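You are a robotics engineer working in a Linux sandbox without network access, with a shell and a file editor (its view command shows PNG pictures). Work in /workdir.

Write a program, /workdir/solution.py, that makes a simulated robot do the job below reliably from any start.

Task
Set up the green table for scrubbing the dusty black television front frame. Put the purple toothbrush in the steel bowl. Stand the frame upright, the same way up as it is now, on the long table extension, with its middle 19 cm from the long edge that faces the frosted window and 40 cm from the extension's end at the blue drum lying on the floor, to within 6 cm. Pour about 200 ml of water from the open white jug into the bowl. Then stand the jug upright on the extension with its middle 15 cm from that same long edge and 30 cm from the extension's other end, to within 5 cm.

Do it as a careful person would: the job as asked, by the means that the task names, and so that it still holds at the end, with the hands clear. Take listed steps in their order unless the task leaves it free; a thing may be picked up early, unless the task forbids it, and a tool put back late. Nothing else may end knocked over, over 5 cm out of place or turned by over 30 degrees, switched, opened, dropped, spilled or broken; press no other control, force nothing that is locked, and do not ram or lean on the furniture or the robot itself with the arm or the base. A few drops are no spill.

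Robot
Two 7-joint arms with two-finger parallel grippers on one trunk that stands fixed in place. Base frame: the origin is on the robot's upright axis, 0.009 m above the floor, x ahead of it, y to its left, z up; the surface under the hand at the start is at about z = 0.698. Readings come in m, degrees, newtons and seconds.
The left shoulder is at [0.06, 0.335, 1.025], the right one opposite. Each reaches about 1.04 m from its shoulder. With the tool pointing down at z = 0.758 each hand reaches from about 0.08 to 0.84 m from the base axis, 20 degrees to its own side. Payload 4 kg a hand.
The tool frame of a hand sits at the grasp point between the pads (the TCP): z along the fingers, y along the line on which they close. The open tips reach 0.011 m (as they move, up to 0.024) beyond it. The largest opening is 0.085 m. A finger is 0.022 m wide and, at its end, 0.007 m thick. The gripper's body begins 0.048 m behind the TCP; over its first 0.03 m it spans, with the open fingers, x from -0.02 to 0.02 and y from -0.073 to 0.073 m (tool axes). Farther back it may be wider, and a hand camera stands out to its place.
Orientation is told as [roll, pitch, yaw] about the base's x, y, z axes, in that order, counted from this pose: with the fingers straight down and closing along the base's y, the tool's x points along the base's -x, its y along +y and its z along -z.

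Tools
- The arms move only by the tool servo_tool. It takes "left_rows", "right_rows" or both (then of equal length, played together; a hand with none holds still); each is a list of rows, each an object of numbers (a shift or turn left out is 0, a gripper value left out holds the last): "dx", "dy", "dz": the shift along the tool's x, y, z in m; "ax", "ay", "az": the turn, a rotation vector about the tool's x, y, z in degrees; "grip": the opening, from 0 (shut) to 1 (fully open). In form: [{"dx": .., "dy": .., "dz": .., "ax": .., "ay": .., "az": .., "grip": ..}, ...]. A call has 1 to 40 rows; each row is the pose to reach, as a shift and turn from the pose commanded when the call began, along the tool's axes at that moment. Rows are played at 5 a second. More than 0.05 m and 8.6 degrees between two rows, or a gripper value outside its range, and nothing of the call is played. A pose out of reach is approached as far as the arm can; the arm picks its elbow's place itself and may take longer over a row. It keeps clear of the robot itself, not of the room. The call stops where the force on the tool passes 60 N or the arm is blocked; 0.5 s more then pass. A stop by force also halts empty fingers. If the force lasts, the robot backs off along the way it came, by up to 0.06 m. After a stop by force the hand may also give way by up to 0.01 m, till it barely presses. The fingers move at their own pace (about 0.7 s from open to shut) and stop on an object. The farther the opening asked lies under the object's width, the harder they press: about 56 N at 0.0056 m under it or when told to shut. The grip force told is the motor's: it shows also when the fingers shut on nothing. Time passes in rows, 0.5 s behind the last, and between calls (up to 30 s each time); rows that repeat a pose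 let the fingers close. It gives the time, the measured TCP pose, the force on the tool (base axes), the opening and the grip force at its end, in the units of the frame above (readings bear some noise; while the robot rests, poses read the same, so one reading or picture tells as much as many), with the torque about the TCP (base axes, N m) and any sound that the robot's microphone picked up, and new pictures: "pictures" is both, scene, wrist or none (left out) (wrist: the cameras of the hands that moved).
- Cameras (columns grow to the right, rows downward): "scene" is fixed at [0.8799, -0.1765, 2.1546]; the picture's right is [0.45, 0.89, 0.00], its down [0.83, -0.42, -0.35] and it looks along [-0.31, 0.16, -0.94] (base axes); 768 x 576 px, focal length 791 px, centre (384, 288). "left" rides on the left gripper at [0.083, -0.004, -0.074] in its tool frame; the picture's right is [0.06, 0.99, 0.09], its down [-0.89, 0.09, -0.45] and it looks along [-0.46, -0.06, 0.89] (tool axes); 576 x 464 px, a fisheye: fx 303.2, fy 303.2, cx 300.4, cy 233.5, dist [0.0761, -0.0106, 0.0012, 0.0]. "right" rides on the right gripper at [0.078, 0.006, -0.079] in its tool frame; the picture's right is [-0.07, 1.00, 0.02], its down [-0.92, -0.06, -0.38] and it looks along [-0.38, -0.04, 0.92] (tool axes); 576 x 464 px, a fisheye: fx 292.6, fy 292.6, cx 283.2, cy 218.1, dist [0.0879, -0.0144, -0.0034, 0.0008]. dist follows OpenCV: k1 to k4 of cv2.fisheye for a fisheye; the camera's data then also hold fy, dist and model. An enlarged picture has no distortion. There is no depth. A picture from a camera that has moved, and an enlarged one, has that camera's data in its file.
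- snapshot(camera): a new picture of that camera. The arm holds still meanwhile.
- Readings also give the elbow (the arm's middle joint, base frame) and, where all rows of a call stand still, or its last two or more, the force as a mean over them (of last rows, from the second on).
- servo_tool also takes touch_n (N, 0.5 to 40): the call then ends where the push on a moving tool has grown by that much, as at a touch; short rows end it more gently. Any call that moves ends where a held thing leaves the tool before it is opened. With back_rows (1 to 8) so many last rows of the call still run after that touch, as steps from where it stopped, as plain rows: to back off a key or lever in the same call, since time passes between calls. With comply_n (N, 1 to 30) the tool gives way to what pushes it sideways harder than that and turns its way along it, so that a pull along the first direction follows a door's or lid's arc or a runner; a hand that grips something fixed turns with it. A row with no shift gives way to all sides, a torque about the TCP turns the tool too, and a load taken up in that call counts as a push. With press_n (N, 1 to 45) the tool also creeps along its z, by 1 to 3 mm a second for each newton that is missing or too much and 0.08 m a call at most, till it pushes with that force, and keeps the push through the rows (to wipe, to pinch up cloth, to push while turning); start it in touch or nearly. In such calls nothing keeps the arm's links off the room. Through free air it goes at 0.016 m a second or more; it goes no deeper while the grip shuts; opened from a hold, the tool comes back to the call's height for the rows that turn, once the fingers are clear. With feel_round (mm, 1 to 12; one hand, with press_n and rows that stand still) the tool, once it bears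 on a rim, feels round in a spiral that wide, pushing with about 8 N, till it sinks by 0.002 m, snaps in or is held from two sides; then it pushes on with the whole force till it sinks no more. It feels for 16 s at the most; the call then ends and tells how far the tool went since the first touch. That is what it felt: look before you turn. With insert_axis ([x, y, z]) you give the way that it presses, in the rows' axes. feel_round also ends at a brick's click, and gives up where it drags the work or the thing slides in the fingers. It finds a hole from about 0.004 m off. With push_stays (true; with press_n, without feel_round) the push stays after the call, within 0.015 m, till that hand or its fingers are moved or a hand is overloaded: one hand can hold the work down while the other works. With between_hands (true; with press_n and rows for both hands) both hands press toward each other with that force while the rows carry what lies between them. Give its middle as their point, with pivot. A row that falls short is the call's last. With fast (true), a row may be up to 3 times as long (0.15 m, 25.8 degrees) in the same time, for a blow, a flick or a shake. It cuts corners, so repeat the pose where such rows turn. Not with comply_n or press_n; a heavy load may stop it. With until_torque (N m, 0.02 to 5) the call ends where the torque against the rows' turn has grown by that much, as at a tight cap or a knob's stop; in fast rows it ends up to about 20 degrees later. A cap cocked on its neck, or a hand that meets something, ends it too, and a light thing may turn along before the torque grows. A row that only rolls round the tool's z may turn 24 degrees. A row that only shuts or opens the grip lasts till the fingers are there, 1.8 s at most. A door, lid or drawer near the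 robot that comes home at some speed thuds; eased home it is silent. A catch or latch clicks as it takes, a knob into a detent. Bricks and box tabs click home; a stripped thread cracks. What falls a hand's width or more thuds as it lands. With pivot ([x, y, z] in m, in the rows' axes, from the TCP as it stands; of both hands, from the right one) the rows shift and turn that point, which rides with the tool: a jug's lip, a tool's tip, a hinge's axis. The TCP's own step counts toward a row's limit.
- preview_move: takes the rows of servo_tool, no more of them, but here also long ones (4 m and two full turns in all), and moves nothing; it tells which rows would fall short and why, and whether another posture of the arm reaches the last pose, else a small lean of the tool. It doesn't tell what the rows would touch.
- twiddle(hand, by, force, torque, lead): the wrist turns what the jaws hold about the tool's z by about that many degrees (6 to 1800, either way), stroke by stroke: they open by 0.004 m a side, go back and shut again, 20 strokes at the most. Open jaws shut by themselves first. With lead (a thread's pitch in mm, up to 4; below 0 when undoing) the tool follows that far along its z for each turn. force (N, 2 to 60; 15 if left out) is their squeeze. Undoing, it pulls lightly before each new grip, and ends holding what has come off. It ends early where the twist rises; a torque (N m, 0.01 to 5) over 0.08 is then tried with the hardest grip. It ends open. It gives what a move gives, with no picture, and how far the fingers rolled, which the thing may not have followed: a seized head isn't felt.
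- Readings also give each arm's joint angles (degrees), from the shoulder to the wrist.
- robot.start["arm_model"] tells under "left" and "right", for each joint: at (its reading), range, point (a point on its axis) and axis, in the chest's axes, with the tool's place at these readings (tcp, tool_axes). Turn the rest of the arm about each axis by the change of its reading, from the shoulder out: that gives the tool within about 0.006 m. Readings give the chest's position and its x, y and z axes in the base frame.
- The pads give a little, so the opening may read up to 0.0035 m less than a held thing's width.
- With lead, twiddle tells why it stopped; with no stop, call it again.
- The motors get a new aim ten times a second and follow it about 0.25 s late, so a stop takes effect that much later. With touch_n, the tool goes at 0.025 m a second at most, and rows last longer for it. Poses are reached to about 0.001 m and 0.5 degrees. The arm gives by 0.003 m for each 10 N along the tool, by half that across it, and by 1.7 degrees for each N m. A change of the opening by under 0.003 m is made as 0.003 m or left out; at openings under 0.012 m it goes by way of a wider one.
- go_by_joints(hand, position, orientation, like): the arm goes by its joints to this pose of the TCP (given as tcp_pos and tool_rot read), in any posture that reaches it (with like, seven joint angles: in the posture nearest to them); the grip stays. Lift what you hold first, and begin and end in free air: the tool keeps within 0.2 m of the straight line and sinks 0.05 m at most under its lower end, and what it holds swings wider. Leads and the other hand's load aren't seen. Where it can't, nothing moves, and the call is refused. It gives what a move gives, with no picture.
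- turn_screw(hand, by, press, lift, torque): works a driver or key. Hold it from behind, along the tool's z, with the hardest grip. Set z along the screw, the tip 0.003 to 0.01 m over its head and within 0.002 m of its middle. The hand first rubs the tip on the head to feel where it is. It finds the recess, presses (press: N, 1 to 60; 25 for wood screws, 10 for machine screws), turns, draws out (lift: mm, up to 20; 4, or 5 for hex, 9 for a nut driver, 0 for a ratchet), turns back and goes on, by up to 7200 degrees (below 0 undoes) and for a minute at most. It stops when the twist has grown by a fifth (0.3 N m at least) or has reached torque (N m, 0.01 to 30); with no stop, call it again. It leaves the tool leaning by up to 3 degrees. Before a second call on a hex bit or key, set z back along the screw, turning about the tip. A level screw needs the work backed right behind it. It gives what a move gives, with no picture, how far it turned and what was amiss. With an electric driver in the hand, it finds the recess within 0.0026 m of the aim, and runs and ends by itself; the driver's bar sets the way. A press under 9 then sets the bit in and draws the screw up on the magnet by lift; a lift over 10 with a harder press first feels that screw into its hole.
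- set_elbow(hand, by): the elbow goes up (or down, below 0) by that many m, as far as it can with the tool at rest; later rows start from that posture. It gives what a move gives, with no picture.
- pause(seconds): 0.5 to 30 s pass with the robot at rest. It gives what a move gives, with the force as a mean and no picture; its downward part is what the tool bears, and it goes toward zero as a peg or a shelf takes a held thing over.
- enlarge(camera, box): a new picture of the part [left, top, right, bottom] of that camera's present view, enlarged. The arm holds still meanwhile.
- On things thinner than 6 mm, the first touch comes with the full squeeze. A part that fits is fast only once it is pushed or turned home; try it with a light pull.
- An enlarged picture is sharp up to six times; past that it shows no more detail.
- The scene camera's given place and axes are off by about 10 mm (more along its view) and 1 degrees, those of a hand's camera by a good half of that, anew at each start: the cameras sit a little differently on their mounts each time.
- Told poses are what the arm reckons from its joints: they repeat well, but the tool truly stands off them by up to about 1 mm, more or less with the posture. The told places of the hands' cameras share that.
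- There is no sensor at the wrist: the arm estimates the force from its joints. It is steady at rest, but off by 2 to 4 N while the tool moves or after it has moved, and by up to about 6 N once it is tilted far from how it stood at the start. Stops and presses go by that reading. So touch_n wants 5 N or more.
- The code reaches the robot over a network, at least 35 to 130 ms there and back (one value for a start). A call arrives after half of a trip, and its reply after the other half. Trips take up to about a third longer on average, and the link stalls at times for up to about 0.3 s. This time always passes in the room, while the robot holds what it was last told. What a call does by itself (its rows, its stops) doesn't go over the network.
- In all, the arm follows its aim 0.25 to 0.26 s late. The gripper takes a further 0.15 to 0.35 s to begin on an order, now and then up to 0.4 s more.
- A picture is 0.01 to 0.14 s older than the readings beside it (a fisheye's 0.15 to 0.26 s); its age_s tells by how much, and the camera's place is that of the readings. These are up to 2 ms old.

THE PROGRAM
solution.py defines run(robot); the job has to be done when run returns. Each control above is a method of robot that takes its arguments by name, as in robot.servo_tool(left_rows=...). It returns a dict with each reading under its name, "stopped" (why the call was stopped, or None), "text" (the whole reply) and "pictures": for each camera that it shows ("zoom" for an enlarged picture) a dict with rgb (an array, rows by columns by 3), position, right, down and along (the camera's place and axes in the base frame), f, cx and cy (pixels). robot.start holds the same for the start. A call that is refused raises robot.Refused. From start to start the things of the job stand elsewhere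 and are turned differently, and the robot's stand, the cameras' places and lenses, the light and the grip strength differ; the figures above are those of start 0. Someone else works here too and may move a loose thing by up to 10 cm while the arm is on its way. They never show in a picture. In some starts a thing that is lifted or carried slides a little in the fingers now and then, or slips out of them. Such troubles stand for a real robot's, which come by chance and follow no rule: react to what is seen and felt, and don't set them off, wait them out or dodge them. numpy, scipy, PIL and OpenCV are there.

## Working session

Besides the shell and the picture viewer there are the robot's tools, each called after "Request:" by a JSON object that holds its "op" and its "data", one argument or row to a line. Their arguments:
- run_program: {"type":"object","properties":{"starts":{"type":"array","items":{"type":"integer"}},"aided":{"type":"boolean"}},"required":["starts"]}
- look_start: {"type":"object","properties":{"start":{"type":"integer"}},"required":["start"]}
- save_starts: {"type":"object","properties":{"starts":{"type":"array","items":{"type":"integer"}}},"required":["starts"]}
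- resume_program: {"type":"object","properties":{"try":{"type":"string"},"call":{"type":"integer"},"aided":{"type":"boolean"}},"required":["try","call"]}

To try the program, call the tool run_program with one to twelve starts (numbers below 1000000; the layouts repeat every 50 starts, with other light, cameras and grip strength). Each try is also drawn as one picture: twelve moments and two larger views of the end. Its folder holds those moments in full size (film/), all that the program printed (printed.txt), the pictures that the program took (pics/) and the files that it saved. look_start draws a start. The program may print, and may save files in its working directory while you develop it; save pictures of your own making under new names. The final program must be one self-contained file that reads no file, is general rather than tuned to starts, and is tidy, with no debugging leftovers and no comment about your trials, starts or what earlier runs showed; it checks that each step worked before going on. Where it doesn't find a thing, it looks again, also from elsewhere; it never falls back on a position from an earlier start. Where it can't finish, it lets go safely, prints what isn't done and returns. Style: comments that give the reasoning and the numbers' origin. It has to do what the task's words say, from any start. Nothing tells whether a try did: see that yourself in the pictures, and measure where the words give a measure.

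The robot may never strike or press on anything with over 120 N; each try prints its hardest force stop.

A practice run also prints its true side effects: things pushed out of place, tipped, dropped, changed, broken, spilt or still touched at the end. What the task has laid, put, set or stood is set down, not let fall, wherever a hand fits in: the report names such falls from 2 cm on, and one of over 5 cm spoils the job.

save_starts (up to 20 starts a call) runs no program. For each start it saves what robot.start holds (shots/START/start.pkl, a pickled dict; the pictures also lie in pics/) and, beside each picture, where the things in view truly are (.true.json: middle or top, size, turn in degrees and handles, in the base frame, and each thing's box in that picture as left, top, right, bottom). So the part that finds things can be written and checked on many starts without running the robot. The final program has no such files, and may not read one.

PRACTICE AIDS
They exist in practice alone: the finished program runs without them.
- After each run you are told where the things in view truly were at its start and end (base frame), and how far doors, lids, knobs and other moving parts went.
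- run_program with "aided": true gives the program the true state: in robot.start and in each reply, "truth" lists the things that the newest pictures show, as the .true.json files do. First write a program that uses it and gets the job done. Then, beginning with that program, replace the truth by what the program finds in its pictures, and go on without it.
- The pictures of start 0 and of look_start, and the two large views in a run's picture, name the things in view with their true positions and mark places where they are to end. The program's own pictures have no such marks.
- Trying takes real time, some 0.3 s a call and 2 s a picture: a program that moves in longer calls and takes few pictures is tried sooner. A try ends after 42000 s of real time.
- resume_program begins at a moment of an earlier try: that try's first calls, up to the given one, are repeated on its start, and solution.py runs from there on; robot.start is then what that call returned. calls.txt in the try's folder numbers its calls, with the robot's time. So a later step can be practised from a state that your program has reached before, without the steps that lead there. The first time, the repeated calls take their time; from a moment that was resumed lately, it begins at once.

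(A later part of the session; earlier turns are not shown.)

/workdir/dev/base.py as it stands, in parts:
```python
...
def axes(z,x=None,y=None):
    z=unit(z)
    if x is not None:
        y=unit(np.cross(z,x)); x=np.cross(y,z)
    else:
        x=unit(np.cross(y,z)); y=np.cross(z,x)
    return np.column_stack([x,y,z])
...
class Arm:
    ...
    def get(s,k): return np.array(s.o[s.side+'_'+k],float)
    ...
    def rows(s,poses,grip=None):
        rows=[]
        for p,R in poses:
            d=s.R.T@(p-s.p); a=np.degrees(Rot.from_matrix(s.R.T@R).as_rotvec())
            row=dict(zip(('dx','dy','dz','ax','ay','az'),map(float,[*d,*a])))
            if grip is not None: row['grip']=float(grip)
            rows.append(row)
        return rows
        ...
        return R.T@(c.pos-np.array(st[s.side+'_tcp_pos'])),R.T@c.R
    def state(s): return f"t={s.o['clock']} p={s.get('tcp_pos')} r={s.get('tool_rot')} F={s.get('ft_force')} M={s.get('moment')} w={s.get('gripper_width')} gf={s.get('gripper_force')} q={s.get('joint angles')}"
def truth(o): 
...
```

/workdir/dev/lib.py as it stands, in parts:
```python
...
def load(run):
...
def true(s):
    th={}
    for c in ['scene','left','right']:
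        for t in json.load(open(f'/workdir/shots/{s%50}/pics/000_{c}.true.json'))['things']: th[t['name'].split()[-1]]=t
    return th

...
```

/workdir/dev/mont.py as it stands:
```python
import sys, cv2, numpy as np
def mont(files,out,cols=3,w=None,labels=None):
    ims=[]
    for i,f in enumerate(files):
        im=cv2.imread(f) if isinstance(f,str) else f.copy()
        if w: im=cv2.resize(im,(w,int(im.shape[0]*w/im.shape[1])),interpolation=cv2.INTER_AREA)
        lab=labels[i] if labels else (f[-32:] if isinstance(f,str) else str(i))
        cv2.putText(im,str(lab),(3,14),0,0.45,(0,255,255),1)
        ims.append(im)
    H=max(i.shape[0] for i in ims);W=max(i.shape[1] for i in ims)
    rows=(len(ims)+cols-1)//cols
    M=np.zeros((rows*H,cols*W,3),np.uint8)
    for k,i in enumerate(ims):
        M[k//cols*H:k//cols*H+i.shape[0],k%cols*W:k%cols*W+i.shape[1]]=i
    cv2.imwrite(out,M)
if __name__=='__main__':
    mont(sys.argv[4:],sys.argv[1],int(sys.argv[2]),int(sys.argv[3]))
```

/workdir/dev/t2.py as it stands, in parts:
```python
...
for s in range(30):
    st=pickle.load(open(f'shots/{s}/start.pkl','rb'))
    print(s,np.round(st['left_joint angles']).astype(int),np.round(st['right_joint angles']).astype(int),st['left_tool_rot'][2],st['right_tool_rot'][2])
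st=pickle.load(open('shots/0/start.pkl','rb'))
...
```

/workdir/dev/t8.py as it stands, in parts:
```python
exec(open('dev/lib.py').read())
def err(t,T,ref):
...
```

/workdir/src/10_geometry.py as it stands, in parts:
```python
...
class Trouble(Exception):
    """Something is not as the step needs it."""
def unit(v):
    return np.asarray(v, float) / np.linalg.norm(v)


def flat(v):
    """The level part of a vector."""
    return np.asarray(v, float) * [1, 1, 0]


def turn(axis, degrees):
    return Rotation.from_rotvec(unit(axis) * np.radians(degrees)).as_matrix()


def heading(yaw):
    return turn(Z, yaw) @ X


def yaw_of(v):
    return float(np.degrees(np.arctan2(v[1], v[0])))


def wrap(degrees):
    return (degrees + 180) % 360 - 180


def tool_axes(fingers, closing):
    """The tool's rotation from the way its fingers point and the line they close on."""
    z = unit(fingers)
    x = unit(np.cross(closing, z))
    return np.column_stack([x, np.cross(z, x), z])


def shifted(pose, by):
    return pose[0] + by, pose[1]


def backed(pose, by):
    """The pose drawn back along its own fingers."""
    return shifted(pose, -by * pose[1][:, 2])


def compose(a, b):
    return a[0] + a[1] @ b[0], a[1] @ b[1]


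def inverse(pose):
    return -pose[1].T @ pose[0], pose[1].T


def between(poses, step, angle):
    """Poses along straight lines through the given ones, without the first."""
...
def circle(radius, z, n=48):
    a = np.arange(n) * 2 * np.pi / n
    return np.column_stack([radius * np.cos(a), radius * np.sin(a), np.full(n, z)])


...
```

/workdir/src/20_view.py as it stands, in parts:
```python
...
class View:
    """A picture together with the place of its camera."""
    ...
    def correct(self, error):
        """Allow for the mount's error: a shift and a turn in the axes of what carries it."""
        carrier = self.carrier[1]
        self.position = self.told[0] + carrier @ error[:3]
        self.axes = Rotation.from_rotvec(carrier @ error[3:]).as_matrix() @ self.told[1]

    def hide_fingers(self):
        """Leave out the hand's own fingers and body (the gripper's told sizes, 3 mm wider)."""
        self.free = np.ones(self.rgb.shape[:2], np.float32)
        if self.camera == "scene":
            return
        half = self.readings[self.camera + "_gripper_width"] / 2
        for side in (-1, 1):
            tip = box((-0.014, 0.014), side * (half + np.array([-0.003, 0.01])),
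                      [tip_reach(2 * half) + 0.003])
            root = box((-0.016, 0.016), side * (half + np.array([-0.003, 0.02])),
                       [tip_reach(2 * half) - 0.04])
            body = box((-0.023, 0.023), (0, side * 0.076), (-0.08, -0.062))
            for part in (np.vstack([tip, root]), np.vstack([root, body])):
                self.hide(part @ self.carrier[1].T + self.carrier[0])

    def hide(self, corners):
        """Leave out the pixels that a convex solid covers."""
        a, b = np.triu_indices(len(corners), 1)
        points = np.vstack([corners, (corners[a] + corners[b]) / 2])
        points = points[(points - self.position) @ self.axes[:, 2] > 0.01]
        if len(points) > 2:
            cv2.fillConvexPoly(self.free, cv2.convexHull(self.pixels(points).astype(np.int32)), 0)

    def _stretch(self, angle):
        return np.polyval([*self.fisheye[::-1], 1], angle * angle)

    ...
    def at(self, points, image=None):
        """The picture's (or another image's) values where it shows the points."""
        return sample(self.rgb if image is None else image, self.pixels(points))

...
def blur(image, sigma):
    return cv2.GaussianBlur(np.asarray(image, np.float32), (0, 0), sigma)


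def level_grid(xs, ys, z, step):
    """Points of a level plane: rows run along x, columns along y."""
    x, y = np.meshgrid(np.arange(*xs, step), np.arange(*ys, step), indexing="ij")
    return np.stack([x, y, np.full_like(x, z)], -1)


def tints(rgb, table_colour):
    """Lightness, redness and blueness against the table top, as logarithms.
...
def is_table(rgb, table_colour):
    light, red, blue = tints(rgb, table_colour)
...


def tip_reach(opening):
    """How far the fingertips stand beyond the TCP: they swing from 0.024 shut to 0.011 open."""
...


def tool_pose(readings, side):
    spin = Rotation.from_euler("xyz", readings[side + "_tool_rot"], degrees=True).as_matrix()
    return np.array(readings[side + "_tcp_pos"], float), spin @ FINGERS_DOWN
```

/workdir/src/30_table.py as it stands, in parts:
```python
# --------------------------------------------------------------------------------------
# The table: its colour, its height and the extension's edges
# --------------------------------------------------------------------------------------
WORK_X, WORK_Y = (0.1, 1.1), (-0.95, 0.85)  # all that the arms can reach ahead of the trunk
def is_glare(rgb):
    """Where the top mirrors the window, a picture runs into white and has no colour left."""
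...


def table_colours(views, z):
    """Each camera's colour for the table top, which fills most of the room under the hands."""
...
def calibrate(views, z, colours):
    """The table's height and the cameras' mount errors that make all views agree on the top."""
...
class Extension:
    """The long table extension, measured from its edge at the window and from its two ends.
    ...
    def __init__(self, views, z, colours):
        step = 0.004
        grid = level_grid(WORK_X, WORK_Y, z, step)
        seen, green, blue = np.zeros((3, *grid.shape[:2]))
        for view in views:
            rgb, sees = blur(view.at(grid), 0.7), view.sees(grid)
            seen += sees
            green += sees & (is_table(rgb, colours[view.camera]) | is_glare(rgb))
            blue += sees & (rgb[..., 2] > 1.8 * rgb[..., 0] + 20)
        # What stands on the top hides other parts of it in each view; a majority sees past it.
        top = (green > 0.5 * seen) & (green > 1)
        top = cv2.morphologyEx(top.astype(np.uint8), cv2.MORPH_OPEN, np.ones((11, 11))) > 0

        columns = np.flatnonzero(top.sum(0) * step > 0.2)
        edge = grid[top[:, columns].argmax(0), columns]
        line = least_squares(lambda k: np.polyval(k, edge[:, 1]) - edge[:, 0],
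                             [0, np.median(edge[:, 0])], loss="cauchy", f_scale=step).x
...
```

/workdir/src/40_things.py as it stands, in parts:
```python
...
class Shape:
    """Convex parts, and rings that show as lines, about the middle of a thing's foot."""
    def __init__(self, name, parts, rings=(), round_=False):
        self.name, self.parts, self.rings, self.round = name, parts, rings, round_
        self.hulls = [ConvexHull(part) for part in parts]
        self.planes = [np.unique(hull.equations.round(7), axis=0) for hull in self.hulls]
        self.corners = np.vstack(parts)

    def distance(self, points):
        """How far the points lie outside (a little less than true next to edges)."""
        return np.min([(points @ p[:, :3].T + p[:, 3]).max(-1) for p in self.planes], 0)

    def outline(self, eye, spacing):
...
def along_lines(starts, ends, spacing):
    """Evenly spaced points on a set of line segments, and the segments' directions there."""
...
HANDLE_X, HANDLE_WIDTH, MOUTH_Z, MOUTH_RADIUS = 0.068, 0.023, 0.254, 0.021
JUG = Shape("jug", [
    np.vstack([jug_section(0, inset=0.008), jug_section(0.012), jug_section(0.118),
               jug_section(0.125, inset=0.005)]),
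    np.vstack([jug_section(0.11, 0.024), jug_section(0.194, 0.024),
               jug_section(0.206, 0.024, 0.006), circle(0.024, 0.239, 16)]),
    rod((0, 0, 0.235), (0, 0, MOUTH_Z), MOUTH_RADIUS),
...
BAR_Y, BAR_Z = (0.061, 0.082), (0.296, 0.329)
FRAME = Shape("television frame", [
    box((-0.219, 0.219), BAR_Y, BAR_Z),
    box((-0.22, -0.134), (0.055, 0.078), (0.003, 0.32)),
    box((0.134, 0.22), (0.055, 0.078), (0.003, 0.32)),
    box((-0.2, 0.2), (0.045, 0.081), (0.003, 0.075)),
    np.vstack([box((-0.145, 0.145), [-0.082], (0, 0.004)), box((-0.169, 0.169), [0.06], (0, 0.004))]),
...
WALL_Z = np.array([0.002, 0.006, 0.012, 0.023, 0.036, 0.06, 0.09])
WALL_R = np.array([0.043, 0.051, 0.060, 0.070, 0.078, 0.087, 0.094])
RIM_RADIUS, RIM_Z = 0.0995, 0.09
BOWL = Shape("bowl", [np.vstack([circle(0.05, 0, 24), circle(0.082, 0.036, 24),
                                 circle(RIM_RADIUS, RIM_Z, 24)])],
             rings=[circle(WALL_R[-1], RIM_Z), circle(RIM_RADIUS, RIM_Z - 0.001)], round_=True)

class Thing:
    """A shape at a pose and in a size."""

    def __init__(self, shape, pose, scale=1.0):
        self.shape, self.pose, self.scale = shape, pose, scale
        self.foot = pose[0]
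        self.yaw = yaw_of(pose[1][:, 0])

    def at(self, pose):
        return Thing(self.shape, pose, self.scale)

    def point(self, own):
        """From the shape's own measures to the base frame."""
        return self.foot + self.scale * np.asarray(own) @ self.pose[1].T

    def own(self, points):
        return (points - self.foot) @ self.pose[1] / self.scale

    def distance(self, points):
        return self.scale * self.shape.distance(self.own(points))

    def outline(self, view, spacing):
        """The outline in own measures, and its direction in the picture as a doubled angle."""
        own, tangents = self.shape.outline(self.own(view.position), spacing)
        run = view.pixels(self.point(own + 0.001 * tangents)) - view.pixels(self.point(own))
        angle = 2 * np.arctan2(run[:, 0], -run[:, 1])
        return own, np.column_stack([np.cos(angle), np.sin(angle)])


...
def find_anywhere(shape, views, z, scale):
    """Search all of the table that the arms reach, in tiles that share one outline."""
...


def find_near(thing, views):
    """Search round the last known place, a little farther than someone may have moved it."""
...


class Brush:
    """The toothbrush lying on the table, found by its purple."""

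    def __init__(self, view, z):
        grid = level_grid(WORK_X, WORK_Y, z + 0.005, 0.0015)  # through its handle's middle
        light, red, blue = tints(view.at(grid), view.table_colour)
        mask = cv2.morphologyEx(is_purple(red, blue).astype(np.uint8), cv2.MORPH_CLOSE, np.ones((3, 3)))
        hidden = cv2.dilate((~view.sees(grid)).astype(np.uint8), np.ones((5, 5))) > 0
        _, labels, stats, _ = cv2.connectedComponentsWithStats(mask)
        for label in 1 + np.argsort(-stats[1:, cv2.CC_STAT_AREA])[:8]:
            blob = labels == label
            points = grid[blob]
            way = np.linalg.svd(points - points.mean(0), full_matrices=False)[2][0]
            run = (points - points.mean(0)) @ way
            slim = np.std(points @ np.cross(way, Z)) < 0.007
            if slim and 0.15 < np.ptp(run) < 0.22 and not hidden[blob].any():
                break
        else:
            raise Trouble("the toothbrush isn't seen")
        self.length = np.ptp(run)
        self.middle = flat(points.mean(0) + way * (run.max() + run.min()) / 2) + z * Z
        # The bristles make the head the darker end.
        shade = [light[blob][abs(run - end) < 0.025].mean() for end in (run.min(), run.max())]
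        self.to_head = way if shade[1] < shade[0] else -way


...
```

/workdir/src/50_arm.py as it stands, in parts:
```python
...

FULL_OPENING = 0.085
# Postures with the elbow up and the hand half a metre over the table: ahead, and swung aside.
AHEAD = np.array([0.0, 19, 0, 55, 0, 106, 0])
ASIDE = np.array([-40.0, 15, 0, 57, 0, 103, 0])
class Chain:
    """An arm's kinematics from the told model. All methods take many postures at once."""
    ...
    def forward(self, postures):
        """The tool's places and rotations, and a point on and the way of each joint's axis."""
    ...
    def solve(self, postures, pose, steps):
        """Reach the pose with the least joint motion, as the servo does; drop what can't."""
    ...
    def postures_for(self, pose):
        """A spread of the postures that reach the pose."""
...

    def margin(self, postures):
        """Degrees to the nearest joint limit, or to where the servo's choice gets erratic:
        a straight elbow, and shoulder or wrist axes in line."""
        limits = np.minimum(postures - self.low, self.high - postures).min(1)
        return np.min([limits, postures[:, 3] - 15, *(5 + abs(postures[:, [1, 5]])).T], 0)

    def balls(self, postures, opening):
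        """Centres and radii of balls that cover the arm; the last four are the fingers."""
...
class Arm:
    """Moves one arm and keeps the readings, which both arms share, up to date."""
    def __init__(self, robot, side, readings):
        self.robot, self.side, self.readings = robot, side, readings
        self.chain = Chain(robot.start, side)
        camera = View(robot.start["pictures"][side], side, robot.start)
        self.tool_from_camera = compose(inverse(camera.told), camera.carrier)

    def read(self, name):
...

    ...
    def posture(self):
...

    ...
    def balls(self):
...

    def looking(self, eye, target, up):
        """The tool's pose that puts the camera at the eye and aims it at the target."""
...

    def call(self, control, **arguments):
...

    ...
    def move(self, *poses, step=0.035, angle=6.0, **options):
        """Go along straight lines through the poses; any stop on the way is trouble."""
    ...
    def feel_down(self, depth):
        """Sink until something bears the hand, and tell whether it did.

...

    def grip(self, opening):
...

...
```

```bash
cd /workdir && python3 - <<'E'
import re
p='src/40_things.py'; s=open(p).read()
i=s.index('class Brush:')
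s=s[:i]+'''def purple(view, grid):
    """Red and blue both well over green and about alike; the rags are far redder."""
    _, red, blue = tints(view.at(grid), view.table_colour)
    return (red > 0.16) & (blue > 0.2) & (blue > 0.75 * red) & (blue < 2.2 * red) & view.sees(grid)


def find_brush(view, z):
    """The toothbrush lying on the table: a slim purple streak that is in view as a whole."""
    grid = level_grid(WORK_X, WORK_Y, z + 0.005, 0.0015)  # through its handle's middle
    mask = cv2.morphologyEx(purple(view, grid).astype(np.uint8), cv2.MORPH_CLOSE, np.ones((3, 3)))
    hidden = cv2.dilate((~view.sees(grid)).astype(np.uint8), np.ones((5, 5))) > 0
    _, labels, stats, _ = cv2.connectedComponentsWithStats(mask)
    for label in 1 + np.argsort(-stats[1:, cv2.CC_STAT_AREA])[:8]:
        points = grid[labels == label]
        way = np.linalg.svd(points - points.mean(0), full_matrices=False)[2][0]
        run = (points - points.mean(0)) @ way
        slim = np.std(points @ np.cross(way, Z)) < 0.007
        if slim and 0.15 < np.ptp(run) < 0.22 and not hidden[labels == label].any():
            # The bristles make the head the darker end.
            shade = [view.at(points[abs(run - end) < 0.025]).mean() for end in (run.min(), run.max())]
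            middle = flat(points.mean(0) + way * (run.max() + run.min()) / 2) + z * Z
            yaw = yaw_of(way if shade[1] < shade[0] else -way)
            return Thing(BRUSH, (middle, turn(Z, yaw)), np.ptp(run) / BRUSH_LENGTH)
    return None
'''
s=s.replace('''

class Thing:''','''
# Toothbrush: x points to its head.
BRUSH_LENGTH = 0.186
BRUSH = Shape("toothbrush", [box((-BRUSH_LENGTH / 2, BRUSH_LENGTH / 2), (-0.006, 0.006), (0, 0.015))])


class Thing:''')
s=s.replace('''        self.corners = np.vstack(parts)
''','''        self.corners = np.vstack(parts)
        faces = np.vstack([hull.points[hull.simplices] for hull in self.hulls])
        skin = along_lines(faces.reshape(-1, 3), np.roll(faces, 1, 1).reshape(-1, 3), 0.01)[0]
        skin = np.vstack([self.corners, skin])
        self.skin = skin[np.unique((skin / 0.025).round(), axis=0, return_index=True)[1]]
''')
s=s.replace('''    def outline(self, view, spacing):
''','''    def apart(self, other):
        """How far any corner lies from where it is in another sighting."""
        return np.linalg.norm(self.point(self.shape.corners) -
                              self.at(other.pose).point(self.shape.corners), axis=1).max()

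    def outline(self, view, spacing):
''')
open(p,'w').write(s)
p='src/20_view.py'; s=open(p).read()
s=s.replace('''    def _stretch(''','''    def hide_balls(self, centres, radii):
        for centre, radius in zip(centres, radii):
            depth = (centre - self.position) @ self.axes[:, 2]
            if depth > radius:
                across = tool_axes(centre - self.position, self.axes[:, 1])
                self.hide(centre + circle(radius, 0, 12) @ across.T)

    def _stretch(''')
open(p,'w').write(s)
p='src/30_table.py'; s=open(p).read()
s=s.replace('''            rgb, sees = blur(view.at(grid), 0.7), view.sees(grid)
            seen += sees
            green += sees & (is_table(rgb, colours[view.camera]) | is_glare(rgb))
''','''            rgb = blur(view.at(grid), 0.7)
            sees = view.sees(grid) & ~is_glare(rgb)
            seen += sees
            green += sees & is_table(rgb, colours[view.camera])
''')
open(p,'w').write(s)
E
cat > src/60_bench.py <<'E'


# --------------------------------------------------------------------------------------
# The workplace: what is known of it, and ways through it
# --------------------------------------------------------------------------------------

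GOOD_MATCH = 0.25  # an outline in its true place matches about 0.45, clutter up to about 0.2


def shortage(room, ample):
    """A cost that is nil where there is ample room and endless where there is none."""
    return np.where(room > 0, np.maximum(ample / np.maximum(room, 1e-9) - 1, 0), np.inf)


class Bench:
    """The robot at its table, and the things on it as they were last seen."""

    def __init__(self, robot):
        self.robot = robot
        self.readings = dict(robot.start)
        self.arms = self.left, self.right = [Arm(robot, s, self.readings) for s in ("left", "right")]
        self.z = 0.7  # the told height of the top, which is only a first guess
        self.extension = None
        self.errors, self.colours, self.things = {}, {}, {}

    # Looking

    def view(self, camera):
        view = View(self.robot.snapshot(camera=camera)["pictures"][camera], camera, dict(self.readings))
        if self.errors:
            view.correct(self.errors[camera])
            view.hide_fingers()
            view.table_colour = self.colours[camera]
        for arm in self.arms:
            centres, radii = arm.balls()
            view.hide_balls(centres[:10] if arm.side == camera else centres, radii)
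        return view

    def views(self):
        return [self.view(camera) for camera in ("left", "right", "scene")]

    def survey(self):
        """Picture the table from several sides; measure it, the cameras and the things."""
        views = self.views()[:2]
        for arm in self.arms:
            arm.move(shifted(arm.pose, max(0, 1.18 - arm.pose[0][2]) * Z))
        for arm, side in zip(self.arms, (1, -1)):
            self.look(arm, np.array([0.5, side * 0.33, 1.27]), np.array([0.5, side * 0.1, self.z]), X)
            views.append(self.view(arm.side))
            self.travel(arm, AHEAD)
            views.append(self.view(arm.side))
            target = [0.76, 0.24, self.z + 0.1] if arm is self.left else [0.63, -0.12, self.z]
            self.look(arm, np.array([0.5, side * 0.18, 1.27]), np.array(target), X)
            views.append(self.view(arm.side))
            self.travel(arm, ASIDE)
        views.append(self.view("scene"))

        self.colours = table_colours(views, self.z)
        self.z, self.errors = calibrate(views, self.z, self.colours)
        self.extension = Extension(views, self.z, self.colours)
        for view in views:
            view.table_colour = self.colours[view.camera]
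        for shape, camera in ((FRAME, "left"), (JUG, "right"), (BOWL, "right"), (BRUSH, "right")):
            self.spot(shape, [view for view in views[2:] if view.camera in (camera, "scene")], True)

    def spot(self, shape, views, anywhere=False):
        """Note where the views show the thing, and tell whether they do."""
        if shape is BRUSH:
            found = [(np.linalg.norm(brush.foot - view.position), brush)
                     for view in views if (brush := find_brush(view, self.z))]
            thing = min(found, key=lambda f: f[0])[1] if found else None
        else:
            if anywhere or shape not in self.things:
                thing, match = find_anywhere(shape, views, self.z, 1.0)
            else:
                thing, match = find_near(self.things[shape], views)
            thing = thing if match > GOOD_MATCH else None
        if thing:
            self.things[shape] = thing
        return bool(thing)

    def find(self, shape):
        """Where the thing is now. If it isn't seen at once, look again from other places."""
        if self.spot(shape, self.views()):
            return self.things[shape]
        for side in (0.15, 0.35):
            views = []
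            for arm, y in zip(self.arms, (side, -side)):
                self.look(arm, np.array([0.5, y, self.z + 0.55]), np.array([0.65, y / 2, self.z]), X)
                views.append(self.view(arm.side))
                self.travel(arm, ASIDE)
            if self.spot(shape, views + [self.view("scene")], anywhere=True):
                return self.things[shape]
        raise Trouble(f"the {shape.name} isn't found")

    def look(self, arm, eye, target, up):
        ways = [(abs(roll) / 90, arm, [arm.looking(eye, target, turn(target - eye, roll) @ up)])
                for roll in (0, 30, -30, 60, -60, 90, -90)]
        self.travel(arm, self.choose(ways, arm.opening)[1])

    # Planning

    def gaps(self, arm, postures, opening, without=None):
        """For each posture, the arm's distance from the things, the robot and the table.

        With a thing left out the hand is at work, and its height is the step's own affair.
        """
        centres, radii = arm.chain.balls(postures, opening)
        x, y, z = np.moveaxis(centres, -1, 0)
        # Until the table is surveyed, anything as tall as the frame may stand anywhere on it.
        top = self.z + (0 if self.extension else 0.38)
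        table = np.maximum(z - top, 0.25 - x)
        if without:
            table[:, 13:] = np.inf
        gaps = [table, z - 0.75 + 10 * np.maximum(x - 0.2, 0), np.hypot(x, y) - 0.05]
        column = np.maximum(np.linalg.norm(flat(centres - arm.chain.points[0]), axis=-1), z - 1.03)
        gaps.append(np.where(np.arange(len(radii)) < 7, np.inf, column - 0.05))
        others, other_radii = self.arms[arm is self.left].balls()
        gaps.append((np.linalg.norm(centres[:, :, None] - others, axis=-1) - other_radii).min(-1))
        gaps += [thing.distance(centres) for shape, thing in self.things.items() if shape is not without]
        if self.extension:
            # The picture tube and the cartons begin 0.72 m from the window's edge.
            depth = (centres - self.extension.origin) @ self.extension.across
            gaps.append(np.maximum(0.72 - depth, z - self.z - 0.45))
        return (np.min(gaps, 0) - radii).min(1)

    def room(self, thing, poses):
        """The least distance from the other things as the thing is carried through the poses."""
        skin = np.vstack([thing.at(pose).point(thing.shape.skin)
                          for pose in poses[:1] + between(poses, 0.03, 12)])
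        return min((other.distance(skin).min() for shape, other in self.things.items()
                    if shape not in (thing.shape, BRUSH)), default=np.inf)

    def choose(self, ways, opening, without=None, as_it_stands=False):
        """The best of the ways (cost, arm, tool poses, ...) and the posture to begin it in.

        The servo is played through from each posture that reaches the first pose. Coming
        near a joint limit or an obstacle adds to a way's own cost.
        """
        least, best, starts = np.inf, None, {}
        for way in sorted(ways, key=lambda way: way[0]):
            cost, arm, poses = way[:3]
            if cost >= least:
                break
            key = arm.side, poses[0][0].tobytes(), poses[0][1].tobytes()
            if key not in starts:
                starts[key] = arm.posture[None] if as_it_stands else arm.chain.postures_for(poses[0])
            track = arm.chain.follow(starts[key], poses[:1] + between(poses, 0.05, 12))
            if not track.size:
                continue
            postures = track.reshape(-1, 7)
            margins = arm.chain.margin(postures).reshape(len(track), -1).min(0)
            gaps = self.gaps(arm, postures, opening, without).reshape(len(track), -1).min(0)
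            costs = cost + shortage(margins - LEAST_MARGIN, 15) + shortage(gaps, 0.035)
            i = np.argmin(costs + np.abs(track[0] - arm.posture).sum(1) / 1000)
            if costs[i] < least:
                least, best = costs[i], (way, track[0, i])
        if best is None:
            raise Trouble("there is no clear way for the arm")
        return best

    def travel(self, arm, posture):
        """Swing the empty hand to the posture, by the shortest detour that keeps clear."""
        ends = np.array([arm.posture, posture])
        needed = min(0.04, self.gaps(arm, ends, arm.opening).min() - 0.003)
        random = np.random.default_rng(0)
        detours = random.dirichlet([1, 1, 1], 400) @ [*ends, AHEAD] + random.normal(0, 25, (400, 7))
        detours = np.vstack([ends.mean(0), np.clip(detours, arm.chain.low + 8, arm.chain.high - 8)])
        for detour in sorted(detours, key=lambda q: np.linalg.norm(ends - q, axis=1).sum()):
            if all(self.gaps(arm, np.linspace(end, detour, 30), arm.opening).min() > needed for end in ends):
                arm.swing(detour)
                arm.swing(posture)
                return
        raise Trouble(f"there is no clear way for the {arm.side} arm")
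E
python3 - <<'E'
p='/workdir/src/50_arm.py'; s=open(p).read()
s=s.replace('''    def margin(self''','''    def follow(self, postures, poses):
        """The postures at each pose, for those first postures that get through all of them."""
        track = np.zeros((0, *postures.shape))
        for pose in poses:
            postures, reached = self.solve(postures, pose, 3)
            track = np.vstack([track, postures[None]])[:, reached & (self.margin(postures) > LEAST_MARGIN)]
            postures = track[-1]
        return track

    def margin(self''')
s=s.replace('''FULL_OPENING = 0.085
''','''FULL_OPENING = 0.085
LEAST_MARGIN = 3  # degrees; at a joint limit the servo swings the elbow and the tool strays
''')
open(p,'w').write(s)
E
cat > src/70_steps.py <<'E'


# --------------------------------------------------------------------------------------
# Taking, carrying and setting down
# --------------------------------------------------------------------------------------

STANDOFF = 0.09  # the last look is from here: the open fingers are still clear of the thing
CARRY = 0.025    # things are carried this low, so that one that slips out lands on its foot


class Hold:
    """A thing in a hand.

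    grasps(bench, thing) gives (cost, arm, tool pose); routes(bench, thing) gives (cost, the
    thing's poses). A grasp is chosen together with a route that the arm can then follow.
    """

    def __init__(self, bench, shape, grasps, routes, opening, widths):
        self.bench, self.shape, self.opening, self.widths = bench, shape, opening, widths
        for _ in range(5):
            planned = dict(bench.things)
            (_, self.arm, _, grasp), posture = self.plan(bench, shape, grasps, routes, opening)
            bench.travel(self.arm, posture)
            self.arm.grip(FULL_OPENING)
            # Anything may have been moved while the arm was on its way.
            views = bench.views()
            seen = [other for other in planned if bench.spot(other, views)]
            if shape not in seen:
                bench.find(shape)
            elif all(bench.things[other].apart(planned[other]) < 0.02 for other in seen):
                break
        else:
            raise Trouble(f"the {shape.name} isn't seen in one place")
        self.lying = bench.things[shape]
        self.grasp = grasp

    @staticmethod
    def plan(bench, shape, grasps, routes, opening):
        thing = bench.things[shape]
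        ways = []
        for (cost, arm, pose), (more, route) in itertools.product(grasps(bench, thing), routes(bench, thing)):
            grasp = compose(inverse(thing.pose), pose)
            poses = [compose(place, grasp) for place in route]
            ways.append((cost + more, arm, [backed(pose, STANDOFF), pose, *poses, backed(poses[-1], 0.06)], grasp))
        return bench.choose(ways, opening, shape)

    @property
    def thing(self):
        return self.lying.at(compose(self.arm.pose, inverse(self.grasp)))

    def tool_at(self, place):
        return compose(place, self.grasp)

    def shut(self):
        self.arm.grip(0)
        self.check()
        # The fingers centre the thing between them; along them it stays where it was.
        place, spin = compose(inverse(self.arm.pose), self.lying.pose)
        place[1] = inverse(self.grasp)[0][1]
        self.grasp = inverse((place, spin))

    def check(self):
        if not self.widths[0] < self.arm.opening < self.widths[1]:
            raise Trouble(f"the {self.shape.name} isn't in the fingers")

    def route(self, routes):
        """The best of the routes from where the thing and the arm are now."""
        ways = [(cost, self.arm, [self.arm.pose, *map(self.tool_at, route),
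                                  backed(self.tool_at(route[-1]), 0.06)], route)
                for cost, route in routes(self.bench, self.thing)]
        return self.bench.choose(ways, self.opening, self.shape, as_it_stands=True)[0][3]

    def carry(self, *places, step=0.015, angle=3.0):
        self.arm.move(*map(self.tool_at, places), step=step, angle=angle)
        self.check()

    def set_down(self):
        height = self.thing.foot[2] - self.bench.z
        if not self.arm.feel_down(height + 0.015):
            raise Trouble(f"the table isn't felt under the {self.shape.name}")
        self.let_go()

    def let_go(self):
        self.bench.things[self.shape] = self.thing
        self.arm.grip(self.opening)
        self.arm.move(backed(self.arm.pose, 0.06), step=0.015)


def lifted(bench, foot, yaw, height=CARRY):
    return flat(foot) + (bench.z + height) * Z, turn(Z, yaw)


# --------------------------------------------------------------------------------------
# The toothbrush
# --------------------------------------------------------------------------------------


def brush_grasps(bench, brush):
    """Across its middle, with the fingertips on the table. Leaning along it adds reach."""
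    along, across, _ = brush.pose[1].T
    for arm, lean, flip in itertools.product(bench.arms, range(-50, 51, 10), (1, -1)):
        fingers = turn(across, -lean) @ -Z
        tips = brush.foot - 0.008 * along + 0.011 * abs(fingers @ along) * Z  # on a corner
        pose = tips - tip_reach(0) * fingers, tool_axes(fingers, flip * across)
        yield (lean / 30) ** 2 + (arm is bench.left), arm, pose


def brush_routes(bench, brush):
    """To 9 cm over its place: the head at the bottom's edge, the handle on the rim opposite."""
    bowl = bench.things[BOWL]
    head, rim = bowl.scale * np.array([[WALL_R[0], 0, WALL_Z[0]], [-WALL_R[-1], 0, RIM_Z]])
    along = unit(head - rim)
    rest = head - along * brush.scale * BRUSH_LENGTH / 2, tool_axes(np.cross(along, Y), Y)
    high = shifted(brush.pose, max(0, bench.z + 0.14 - brush.foot[2]) * Z)
    for swing in range(-90, 91, 30):
        over = compose((bowl.foot + STANDOFF * Z, turn(Z, brush.yaw + swing)), rest)
        yield abs(swing) / 90, [high, over]


def put_brush_in_bowl(bench):
    bench.find(BOWL)
    bench.find(BRUSH)
    hold = Hold(bench, BRUSH, brush_grasps, brush_routes, 0.032, (0.003, 0.018))
    arm = hold.arm
    arm.grip(hold.opening)
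    # The handle is under a centimetre thick, so the table is felt for.
    arm.move(shifted(hold.tool_at(hold.lying.pose), 0.012 * Z), step=0.02)
    if not arm.feel_down(0.03):
        raise Trouble("the table isn't felt at the toothbrush")
    touch = arm.pose
    for height in (0.008, 0.003):  # the tips come 2 mm forward as they shut
        arm.move(shifted(touch, height * Z))
    hold.shut()
    for _ in range(4):
        bowl = bench.things[BOWL]
        hold.carry(*hold.route(brush_routes), step=0.025, angle=5)
        if bench.spot(BOWL, bench.views()) and bench.things[BOWL].apart(bowl) < 0.005:
            break
    else:
        raise Trouble("the bowl isn't seen under the toothbrush")
    hold.carry(shifted(hold.thing.pose, (0.02 - STANDOFF) * Z))
    arm.feel_down(0.017)
    arm.grip(hold.opening)
    del bench.things[BRUSH]
    arm.move(shifted(arm.pose, 0.14 * Z))
    bench.view(arm.side)
    bench.travel(arm, ASIDE)


# --------------------------------------------------------------------------------------
# The frame
# --------------------------------------------------------------------------------------


def frame_goal(bench):
    return bench.extension.spot(0.19, 0.40, drum_end=True)


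def frame_grasps(bench, frame):
    """From behind, one finger over the top bar and one under it: the frame hangs plumb there.

    The aim is 3 mm high, so that the fingers lift the frame rather than press on it. Coming
    at a slant keeps the wrist off the shoulder; the camera is on the side that swings away.
    """
    bar = frame.point([0, np.mean(BAR_Y), np.mean(BAR_Z) + 0.003])
    for arm, slant in itertools.product(bench.arms, (-30, -20, -10, 10, 20, 30)):
        pose = bar, tool_axes(heading(frame.yaw + 90 + slant), np.sign(slant) * Z)
        yield (slant / 40) ** 2 + (arm is bench.right), arm, pose


def frame_routes(bench, frame):
    """Straight to its place, and square to the table unless that leaves too little room."""
    table = bench.extension
    for swing, dodge in itertools.product(range(-30, 61, 15), (0, 0.02)):
        yaw = yaw_of(-table.along) + swing
        route = [lifted(bench, frame.foot, frame.yaw),
                 lifted(bench, frame_goal(bench) + dodge * table.along, yaw)]
        crowding = shortage(bench.room(frame, route), 0.03) + shortage(bench.room(frame, route[1:]), 0.07)
        yield abs(swing) / 60 + dodge / 0.03 + crowding, route


def stand_frame(bench):
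    bench.find(FRAME)
    hold = Hold(bench, FRAME, frame_grasps, frame_routes, FULL_OPENING, (0.015, 0.05))
    hold.arm.move(hold.tool_at(hold.lying.pose), step=0.015)
    hold.shut()
    route = hold.route(frame_routes)
    hold.carry(route[0], step=0.005)
    hold.carry(*route[1:])
    hold.set_down()
    bench.travel(hold.arm, ASIDE)
    bench.find(FRAME)
E
cat > src/80_pour.py <<'E'


# --------------------------------------------------------------------------------------
# The jug
# --------------------------------------------------------------------------------------

JUG_OPENING, JUG_WIDTHS = 0.06, (0.017, 0.03)
STEEPEST = 130


def jug_goal(bench):
    return bench.extension.spot(0.15, 0.30, drum_end=False)


def side_grasps(bench, jug):
    """The handle from behind, 15 degrees downward so that the wrist stays off the table."""
    fingers = jug.pose[1] @ turn(Y, -15) @ -X
    yield 0, bench.right, (jug.point([HANDLE_X - 0.005, 0, 0.175]), tool_axes(fingers, jug.pose[1][:, 1]))


def top_grasps(bench, jug):
    """The handle from above, with the camera on the side away from the neck."""
    yield 0, bench.right, (jug.point([HANDLE_X - 0.001, 0, 0.195]), tool_axes(-Z, -jug.pose[1][:, 1]))


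def round_the_bowl(bench, start, foot, swing):
    """Upright places from the start to the foot, on an arc that keeps off the bowl."""
    middle = bench.things[BOWL].foot
    a, b = flat(start[0] - middle), flat(foot - middle)
    bearings = yaw_of(a) + np.linspace(0, wrap(yaw_of(b) - yaw_of(a)), 7)
    radii = np.linspace(np.linalg.norm(a), np.linalg.norm(b), 7)
    radii[1:-1] = np.maximum(radii[1:-1], 0.23)  # the rim, the jug's corner and 3 cm
    yaws = yaw_of(start[1][:, 0]) + np.linspace(0, swing, 7)
    return [lifted(bench, middle + r * heading(bearing), yaw) for r, bearing, yaw in zip(radii, bearings, yaws)]


def turning_routes(bench, jug):
    """To a free spot nearby, with the handle toward the robot's right."""
    table = bench.extension
    depth = (jug.foot - table.origin) @ table.across
    for inward, along in itertools.product((0.11, 0.14, 0.18), (0, -0.04, -0.08, -0.26)):
        foot = jug.foot + (inward - depth) * table.across + along * table.along
        if np.linalg.norm(flat(foot - jug_goal(bench))) < 0.08:
            continue  # its final place comes only after the pour
        for yaw, long_way in itertools.product((-85, -55), (0, 1)):
            swing = wrap(yaw - jug.yaw) - long_way * 360 * np.sign(wrap(yaw - jug.yaw))
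            if abs(swing) < 240:
                route = [lifted(bench, jug.foot, jug.yaw)]
                route += [lifted(bench, foot, jug.yaw + part) for part in np.linspace(0, swing, 4)]
                yield (np.linalg.norm(flat(foot - jug.foot)) / 0.2 + abs(swing) / 360 + (yaw != -85) / 2
                       + shortage(bench.room(jug, route), 0.04)), route


def tilted(bowl, jug, yaw, tilt):
    """The jug's pose at a tilt of the pour, with its handle toward the yaw.

    The lip comes in and down as far as the jug's face lets it, 2 cm off the table and the
    rim. From 70 degrees on, where even a full jug begins to run, it is well over the bowl.
    """
    back = np.interp(tilt, [0, 45, 70, 90, 130], [0.2, 0.1, 0.04, 0.03, 0.02])
    high = np.interp(tilt, [0, 20, 45, 75, 90, 130], [0.28, 0.285, 0.255, 0.2, 0.178, 0.145])
    spin = turn(Z, yaw) @ turn(Y, -tilt)
    lip = bowl.foot + jug.scale * (back * heading(yaw) + high * Z)
    return lip - jug.scale * spin @ [-MOUTH_RADIUS, 0, MOUTH_Z], spin


def pouring_routes(bench, jug):
    """To the bowl, through the whole tilt and back; best from over the extension."""
    table = bench.extension
    for yaw in range(-150, -29, 10):
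        tilts = [tilted(bench.things[BOWL], jug, yaw, tilt) for tilt in (0, 45, 70, 90, STEEPEST)]
        route = round_the_bowl(bench, jug.pose, tilts[0][0], wrap(yaw - jug.yaw))
        overhang = (tilts[0][0] - table.origin) @ table.across + 0.07 - table.width
        yield (abs(yaw + 100) / 100 + np.clip(overhang / 0.05, 0, 1.5) + shortage(bench.room(jug, route), 0.02),
               route + tilts + tilts[-2::-1])


def ending_routes(bench, jug):
    for yaw in range(-135, -29, 15):
        route = round_the_bowl(bench, jug.pose, jug_goal(bench), wrap(yaw - jug.yaw))
        yield abs(yaw + 90) / 100 + shortage(bench.room(jug, route), 0.02), route


def take_jug(bench, grasps, routes):
    hold = Hold(bench, JUG, grasps, routes, JUG_OPENING, JUG_WIDTHS)
    hold.arm.grip(hold.opening)
    hold.arm.move(hold.tool_at(hold.lying.pose), step=0.015)
    hold.shut()
    hold.carry(shifted(hold.thing.pose, CARRY * Z), step=0.005)
    return hold


def pour_water(bench):
    jug = bench.find(JUG)
    try:
        Hold.plan(bench, JUG, side_grasps, pouring_routes, JUG_OPENING)
    except Trouble:
        hold = take_jug(bench, top_grasps, turning_routes)
        hold.carry(*hold.route(turning_routes))
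        hold.set_down()
    hold = take_jug(bench, side_grasps, pouring_routes)
    route = hold.route(pouring_routes)
    hold.carry(*route[:8])
    yaw = yaw_of(route[-1][1][:, 0])
    tip(bench, hold, yaw)
    hold.carry(*hold.route(ending_routes))
    hold.set_down()
    bench.travel(hold.arm, ASIDE)


def tip(bench, hold, yaw):
    def go(a, b, pace):
        hold.carry(*[tilted(bench.things[BOWL], hold.lying, yaw, t) for t in np.linspace(a, b, int(abs(b - a) / pace) + 1)[1:]], angle=4.2, step=0.03)
    def rest(n):
        out = []
        for _ in range(n):
            hold.arm.call("pause", seconds=0.5)
            out.append(hold.arm.read("ft_force")[2])
            print("F", bench.readings["clock"], round(np.degrees(np.arccos(hold.thing.pose[1][2, 2])), 2), out[-1])
        return out
    go(0, 80, 2)
    for t in range(80, 128, 4):
        go(t, t + 4, 2)
        f = rest(10)
        if t > 84 and np.polyfit(np.arange(10), f, 1)[0] > 0.04:
            break
    rest(20)
    go(t + 4, 0, 4)
E
cat > src/90_run.py <<'E'


def run(robot):
    bench = Bench(robot)
    bench.survey()
    put_brush_in_bowl(bench)
    stand_frame(bench)
    pour_water(bench)
E
cat > dev/fake.py <<'E'
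# kinematic dry run of the planner on true layouts
exec(open('dev/lib.py').read())
class Fake:
    class Refused(Exception): pass
    def __init__(s,st):
        s.start=st; s.ch={k:Chain(st,k) for k in('left','right')}; s.o={k:v for k,v in st.items() if k!='pictures'}; s.w=0.012; s.minm=99; s.n=0
    def put(s,side,q):
        p,R=(a[0] for a in s.ch[side].forward(q[None])[:2]); s.n+=1
        s.o[side+'_joint angles']=q; s.o[side+'_tcp_pos']=p; s.o[side+'_tool_rot']=Rotation.from_matrix(R@FINGERS_DOWN).as_euler('xyz',degrees=True); s.o['stopped']=None
        return dict(s.o)
    def go_by_joints(s,hand,position,orientation,like): return s.put(hand,np.array(like))
    def pause(s,seconds): return dict(s.o)
    def servo_tool(s,touch_n=None,**kw):
        (k,rows),=kw.items(); side=k[:-5]; P=tool_pose(s.o,side); q=np.array(s.o[side+'_joint angles'],float)[None]
        if touch_n: rows=rows[:-9]
        for r in rows:
            g=lambda *n:np.array([r.get(x,0) for x in n],float)
            q,ok=s.ch[side].solve(q,compose(P,(g('dx','dy','dz'),Rotation.from_rotvec(g('ax','ay','az'),degrees=True).as_matrix())),3)
            if not ok[0]: print('   unreachable',q.round())
            s.minm=min(s.minm,s.ch[side].margin(q)[0])
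            if 'grip' in r: s.o[side+'_gripper_width']=max(0.0175,r['grip']*0.085)
        o=s.put(side,q[0]); o['stopped']='touch' if touch_n else None; return o
import warnings; warnings.simplefilter('ignore')
def bench_for(s,jit=None):
    T=true(s); r=Fake(pickle.load(open(f'shots/{s}/start.pkl','rb'))); b=Bench(r)
    for a in b.arms: a.swing(ASIDE)
    e=T['extension']; b.z=e['top'][2]; sc=e['size'][0]/1.28; E=b.extension=Extension.__new__(Extension)
    E.along=-heading(e['yaw']); E.across=np.cross(E.along,Z); E.width=e['size'][1]; E.origin=np.array(e['top'])-E.across*E.width/2; E.ends=np.array([-.5,.5])*e['size'][0]; E.drum_end=1
    for sh,n in ((JUG,'jug'),(BOWL,'bowl'),(FRAME,'frame'),(BRUSH,'toothbrush')):
        b.things[sh]=Thing(sh,(flat(T[n]['centre'])+b.z*Z,turn(Z,T[n]['yaw'])),sc)
    b.views=lambda *a:[]; b.view=lambda c:None; b.spot=lambda sh,v,anywhere=False:True
    ch=b.choose
    def choose(ways,opening,without=None,as_it_stands=False):
        t=time.time(); w,q=ch(ways,opening,without,as_it_stands)
        if not as_it_stands:
            tr=w[1].chain.follow(q[None],w[2][:1]+between(w[2],0.05,12))[:,0]
            print(' |',without.name[:3] if without else '',w[1].side[0],'c%.1f m%.0f g%.0f'%(w[0],w[1].chain.margin(tr).min(),1000*b.gaps(w[1],tr,opening,without).min()),'%.0fs'%(time.time()-t),*([q.round().astype(int)] if V else []),end='')
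        return w,q
    b.choose=choose
    return b
V=len(sys.argv)>1
tip=lambda *a:None
if __name__=='__main__':
  for s in map(int,sys.argv[1:]) if V else range(30):
    b=bench_for(s); print('%2d %4.0f'%(s,b.things[JUG].yaw),end='')
    for f in (put_brush_in_bowl,stand_frame,pour_water):
        try: f(b)
        except Trouble as e:
            print(' !!',f.__name__,e,end='')
            for a in b.arms: a.swing(ASIDE)
    print(' min %.0f n%d'%(b.robot.minm,b.robot.n),flush=True)
E
timeout 550 python3 dev/fake.py 0 1 5 15 25
```

```text
 0  -47 | too r c0.4 m29 g29 0s [ 33  57  10  63 -10  41   3] | tel l c0.8 m21 g84 0s [ 39  51  10 104 111  72 110] | jug r c0.3 m18 g86 0s [-43  19 -69 110  20  64 -82] !! pour_water there is no clear way for the arm min 21 n53
 1    5 | too r c0.4 m20 g28 0s [ 35  60  11  52 -10  48   1] | tel l c0.6 m18 g92 0s [ 36  47  13 106 116  68 109] | jug r c0.8 m18 g88 0s [ 49  23  37  90 -14  72  -5] !! pour_water there is no clear way for the arm min 18 n56
 5  160 | too r c0.4 m23 g27 0s [ 24  52   8  71 -10  38   5] | tel l c0.3 m20 g71 0s [ 43  54  10  88 110  67 122] | jug r c0.5 m15 g94 0s [ -43   27 -106  118 -153  -72  -94] !! pour_water there is no clear way for the arm min 15 n61
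15   -5 | too r c0.1 m21 g31 0s [ 26  60  11  48 -10  63   0] | tel l c0.6 m23 g53 0s [ 42  50  10  96 113  67 118] !! pour_water there is no clear way for the arm min 21 n41
25  178 | too r c1.8 m18 g9 2s [  29   59  -11   71 -133  -13  -43] | tel l c0.6 m19 g123 0s [ 30  50  16 102 118  65 109] | jug r c0.3 m18 g113 0s [ -18   24  -64  101 -157  -70  -54] !! pour_water there is no clear way for the arm min 18 n64
```

```bash
cd /workdir && cat > /tmp/d.py <<'E'
__name__='x'
exec(open('dev/fake.py').read())
b=bench_for(0); b.things[FRAME]=b.things[FRAME].at((frame_goal(b),turn(Z,-88)))
jug=b.things[JUG]; (_,arm,pose),=side_grasps(b,jug); grasp=compose(inverse(jug.pose),pose)
for c,route in pouring_routes(b,jug):
    poses=[backed(pose,0.09),pose]+[compose(p,grasp) for p in route]
    q=arm.chain.postures_for(poses[0]); out=[]
    for k in range(1,len(poses)+1):
        tr=arm.chain.follow(q,poses[:1]+between(poses[:k],0.05,12)); out.append(tr.shape[1])
        if tr.shape[1]: last=tr
    print(round(yaw_of(route[-1][1][:,0])),'%.1f'%c,out,last[0,0].round(),last[-1,0].round(),b.gaps(arm,last[:,0],0.06,JUG).min())
E
python3 /tmp/d.py
```

```text
-150 0.5 [15, 15, 14, 14, 14, 14, 14, 0, 0, 0, 0, 0, 0, 0, 0, 0, 0, 0] [ -46.   98.  -92.   64. -155. -114.  -82.] [-102.   99.  -82.  134. -141.  -35. -113.] 0.06764866786848138
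-140 0.4 [15, 15, 14, 14, 14, 14, 14, 14, 0, 0, 0, 0, 0, 0, 0, 0, 0, 0] [ -46.   98.  -92.   64. -155. -114.  -82.] [-107.   97.  -80.  135. -139.  -29. -115.] 0.06764866786848138
-130 0.3 [15, 15, 14, 14, 14, 14, 14, 14, 14, 14, 13, 8, 8, 0, 0, 0, 0, 0] [ -46.   98.  -92.   64. -155. -114.  -82.] [  -6.   45.  -48.   73. -145.  -91. -172.] 0.06764866786848138
-120 0.2 [15, 15, 14, 14, 14, 14, 14, 14, 14, 14, 14, 9, 9, 0, 0, 0, 0, 0] [ -46.   98.  -92.   64. -155. -114.  -82.] [  -8.   47.  -52.   72. -139.  -92. -163.] 0.06764866786848138
-110 0.1 [15, 15, 14, 14, 14, 14, 14, 14, 14, 14, 14, 11, 9, 0, 0, 0, 0, 0] [ -46.   98.  -92.   64. -155. -114.  -82.] [  -9.   49.  -56.   71. -134.  -93. -155.] 0.06764866786848138
-100 0.0 [15, 15, 14, 14, 14, 14, 14, 14, 14, 14, 14, 12, 9, 0, 0, 0, 0, 0] [ -46.   98.  -92.   64. -155. -114.  -82.] [ -10.   51.  -60.   70. -129.  -94. -146.] 0.06764866786848138
-90 0.8 [15, 15, 14, 14, 14, 14, 14, 14, 14, 14, 14, 11, 9, 4, 4, 4, 4, 4] [-39.  76. -46.  64.  -5. 109. 130.] [-50.  79. -43.  50. -22.  96. 119.] 0.019540925201589412
-80 1.7 [15, 15, 14, 14, 14, 7, 0, 0, 0, 0, 0, 0, 0, 0, 0, 0, 0, 0] [-44.  86. -69.  64.  10. 110. 114.] [-50.  88. -69.  50.   8. 113. 113.] 0.06764866919432126
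-70 1.8 [15, 15, 14, 14, 6, 0, 0, 0, 0, 0, 0, 0, 0, 0, 0, 0, 0, 0] [-44.  86. -69.  64.  10. 110. 114.] [-49.  87. -69.  57.  10. 113. 115.] 0.06764866919432126
-60 1.9 [15, 15, 14, 14, 0, 0, 0, 0, 0, 0, 0, 0, 0, 0, 0, 0, 0, 0] [ -46.   98.  -92.   64. -155. -114.  -82.] [ -50.   98.  -92.   70. -155. -110.  -84.] 0.06764866786848138
-50 2.0 [15, 15, 14, 14, 0, 0, 0, 0, 0, 0, 0, 0, 0, 0, 0, 0, 0, 0] [ -46.   98.  -92.   64. -155. -114.  -82.] [ -49.   98.  -92.   67. -155. -113.  -82.] 0.06764866786848138
-40 2.1 [15, 15, 14, 10, 0, 0, 0, 0, 0, 0, 0, 0, 0, 0, 0, 0, 0, 0] [ -31.   70.  -24.   64.  163. -112.  -36.] [ -32.   70.  -24.   65.  165. -113.  -35.] 0.06764866860548951
-30 2.2 [15, 15, 14, 3, 0, 0, 0, 0, 0, 0, 0, 0, 0, 0, 0, 0, 0, 0] [-39.  76. -46.  64.  -5. 109. 130.] [-39.  77. -46.  61.  -2. 114. 132.] 0.06764866890567828
```

```bash
cd /workdir && cat > /tmp/d.py <<'E'
__name__='x'
exec(open('dev/fake.py').read())
for s in (0,15,25):
  b=bench_for(s); b.things[FRAME]=b.things[FRAME].at((frame_goal(b),turn(Z,yaw_of(-b.extension.along))))
  jug=b.things[JUG]; (_,arm,pose),=side_grasps(b,jug); grasp=compose(inverse(jug.pose),pose)
  print(s,b.things[BOWL].foot,b.things[FRAME].foot,jug_goal(b))
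  for yaw in range(-150,-50,10):
    poses=[compose(tilted(b.things[BOWL],jug,yaw,t),grasp) for t in (0,45,70,90,125)]
    tr=arm.chain.follow(arm.chain.postures_for(poses[0]),poses[:1]+between(poses,0.05,12))
    if not tr.size: print(yaw,'none'); continue
    m=arm.chain.margin(tr.reshape(-1,7)).reshape(len(tr),-1).min(0); i=m.argmax()
    print(yaw,tr.shape[1],m[i].round(),tr[0,i].round(),tr[len(tr)//2,i].round(),tr[-1,i].round(),b.gaps(arm,tr[:,i],0.06,JUG).min().round(3))
E
python3 /tmp/d.py
```

```text
0 [ 0.596 -0.142  0.698] [0.4365 0.1847 0.698 ] [ 0.416  -0.3734  0.698 ]
-150 none
-140 none
-130 none
-120 none
-110 none
-100 5 8.0 [-35.  63.  12.  77. -63. 104. 150.] [ 14.  32.  32.  86. -32.  70. 106.] [ 46.  67.  46.  37.   3. 109.  67.] 0.033
-90 5 14.0 [-42.  74. -16.  51. -43. 103. 130.] [ -5.  35.   1.  76. -15.  71. 101.] [ 43.  59.  21.  48.  25. 100.  61.] 0.02
-80 none
-70 none
-60 none
15 [ 0.519 -0.211  0.723] [0.4571 0.1482 0.723 ] [ 0.3567 -0.4245  0.723 ]
-150 none
-140 none
-130 none
-120 3 4.0 [-64.  49.   4. 112. -52.  89. 166.] [-12.  10.   4. 109. -16.  58.  83.] [ 30.  52.   5.  56.  24. 113.  36.] 0.01
-110 3 12.0 [-49.  54.  16.  96. -55. 104. 163.] [  6.  16.  27. 103. -23.  65. 101.] [ 44.  51.  31.  63.  15. 102.  53.] 0.006
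-100 5 16.0 [-61.  62. -17.  77. -39.  97. 141.] [-21.  21.  -8.  94. -11.  66.  99.] [ 33.  46.   1.  69.  35. 101.  43.] 0.004
-90 6 15.0 [-63.  78. -52.  54. -12. 102. 117.] [-41.  32. -44.  85.   9.  71.  89.] [ 23.  45. -23.  76.  50. 102.  38.] 0.004
-80 none
-70 none
-60 none
25 [ 0.732 -0.087  0.711] [0.4719 0.2772 0.711 ] [ 0.4927 -0.3038  0.711 ]
-150 none
-140 none
-130 none
-120 none
-110 none
-100 none
-90 none
-80 none
-70 none
-60 none
```

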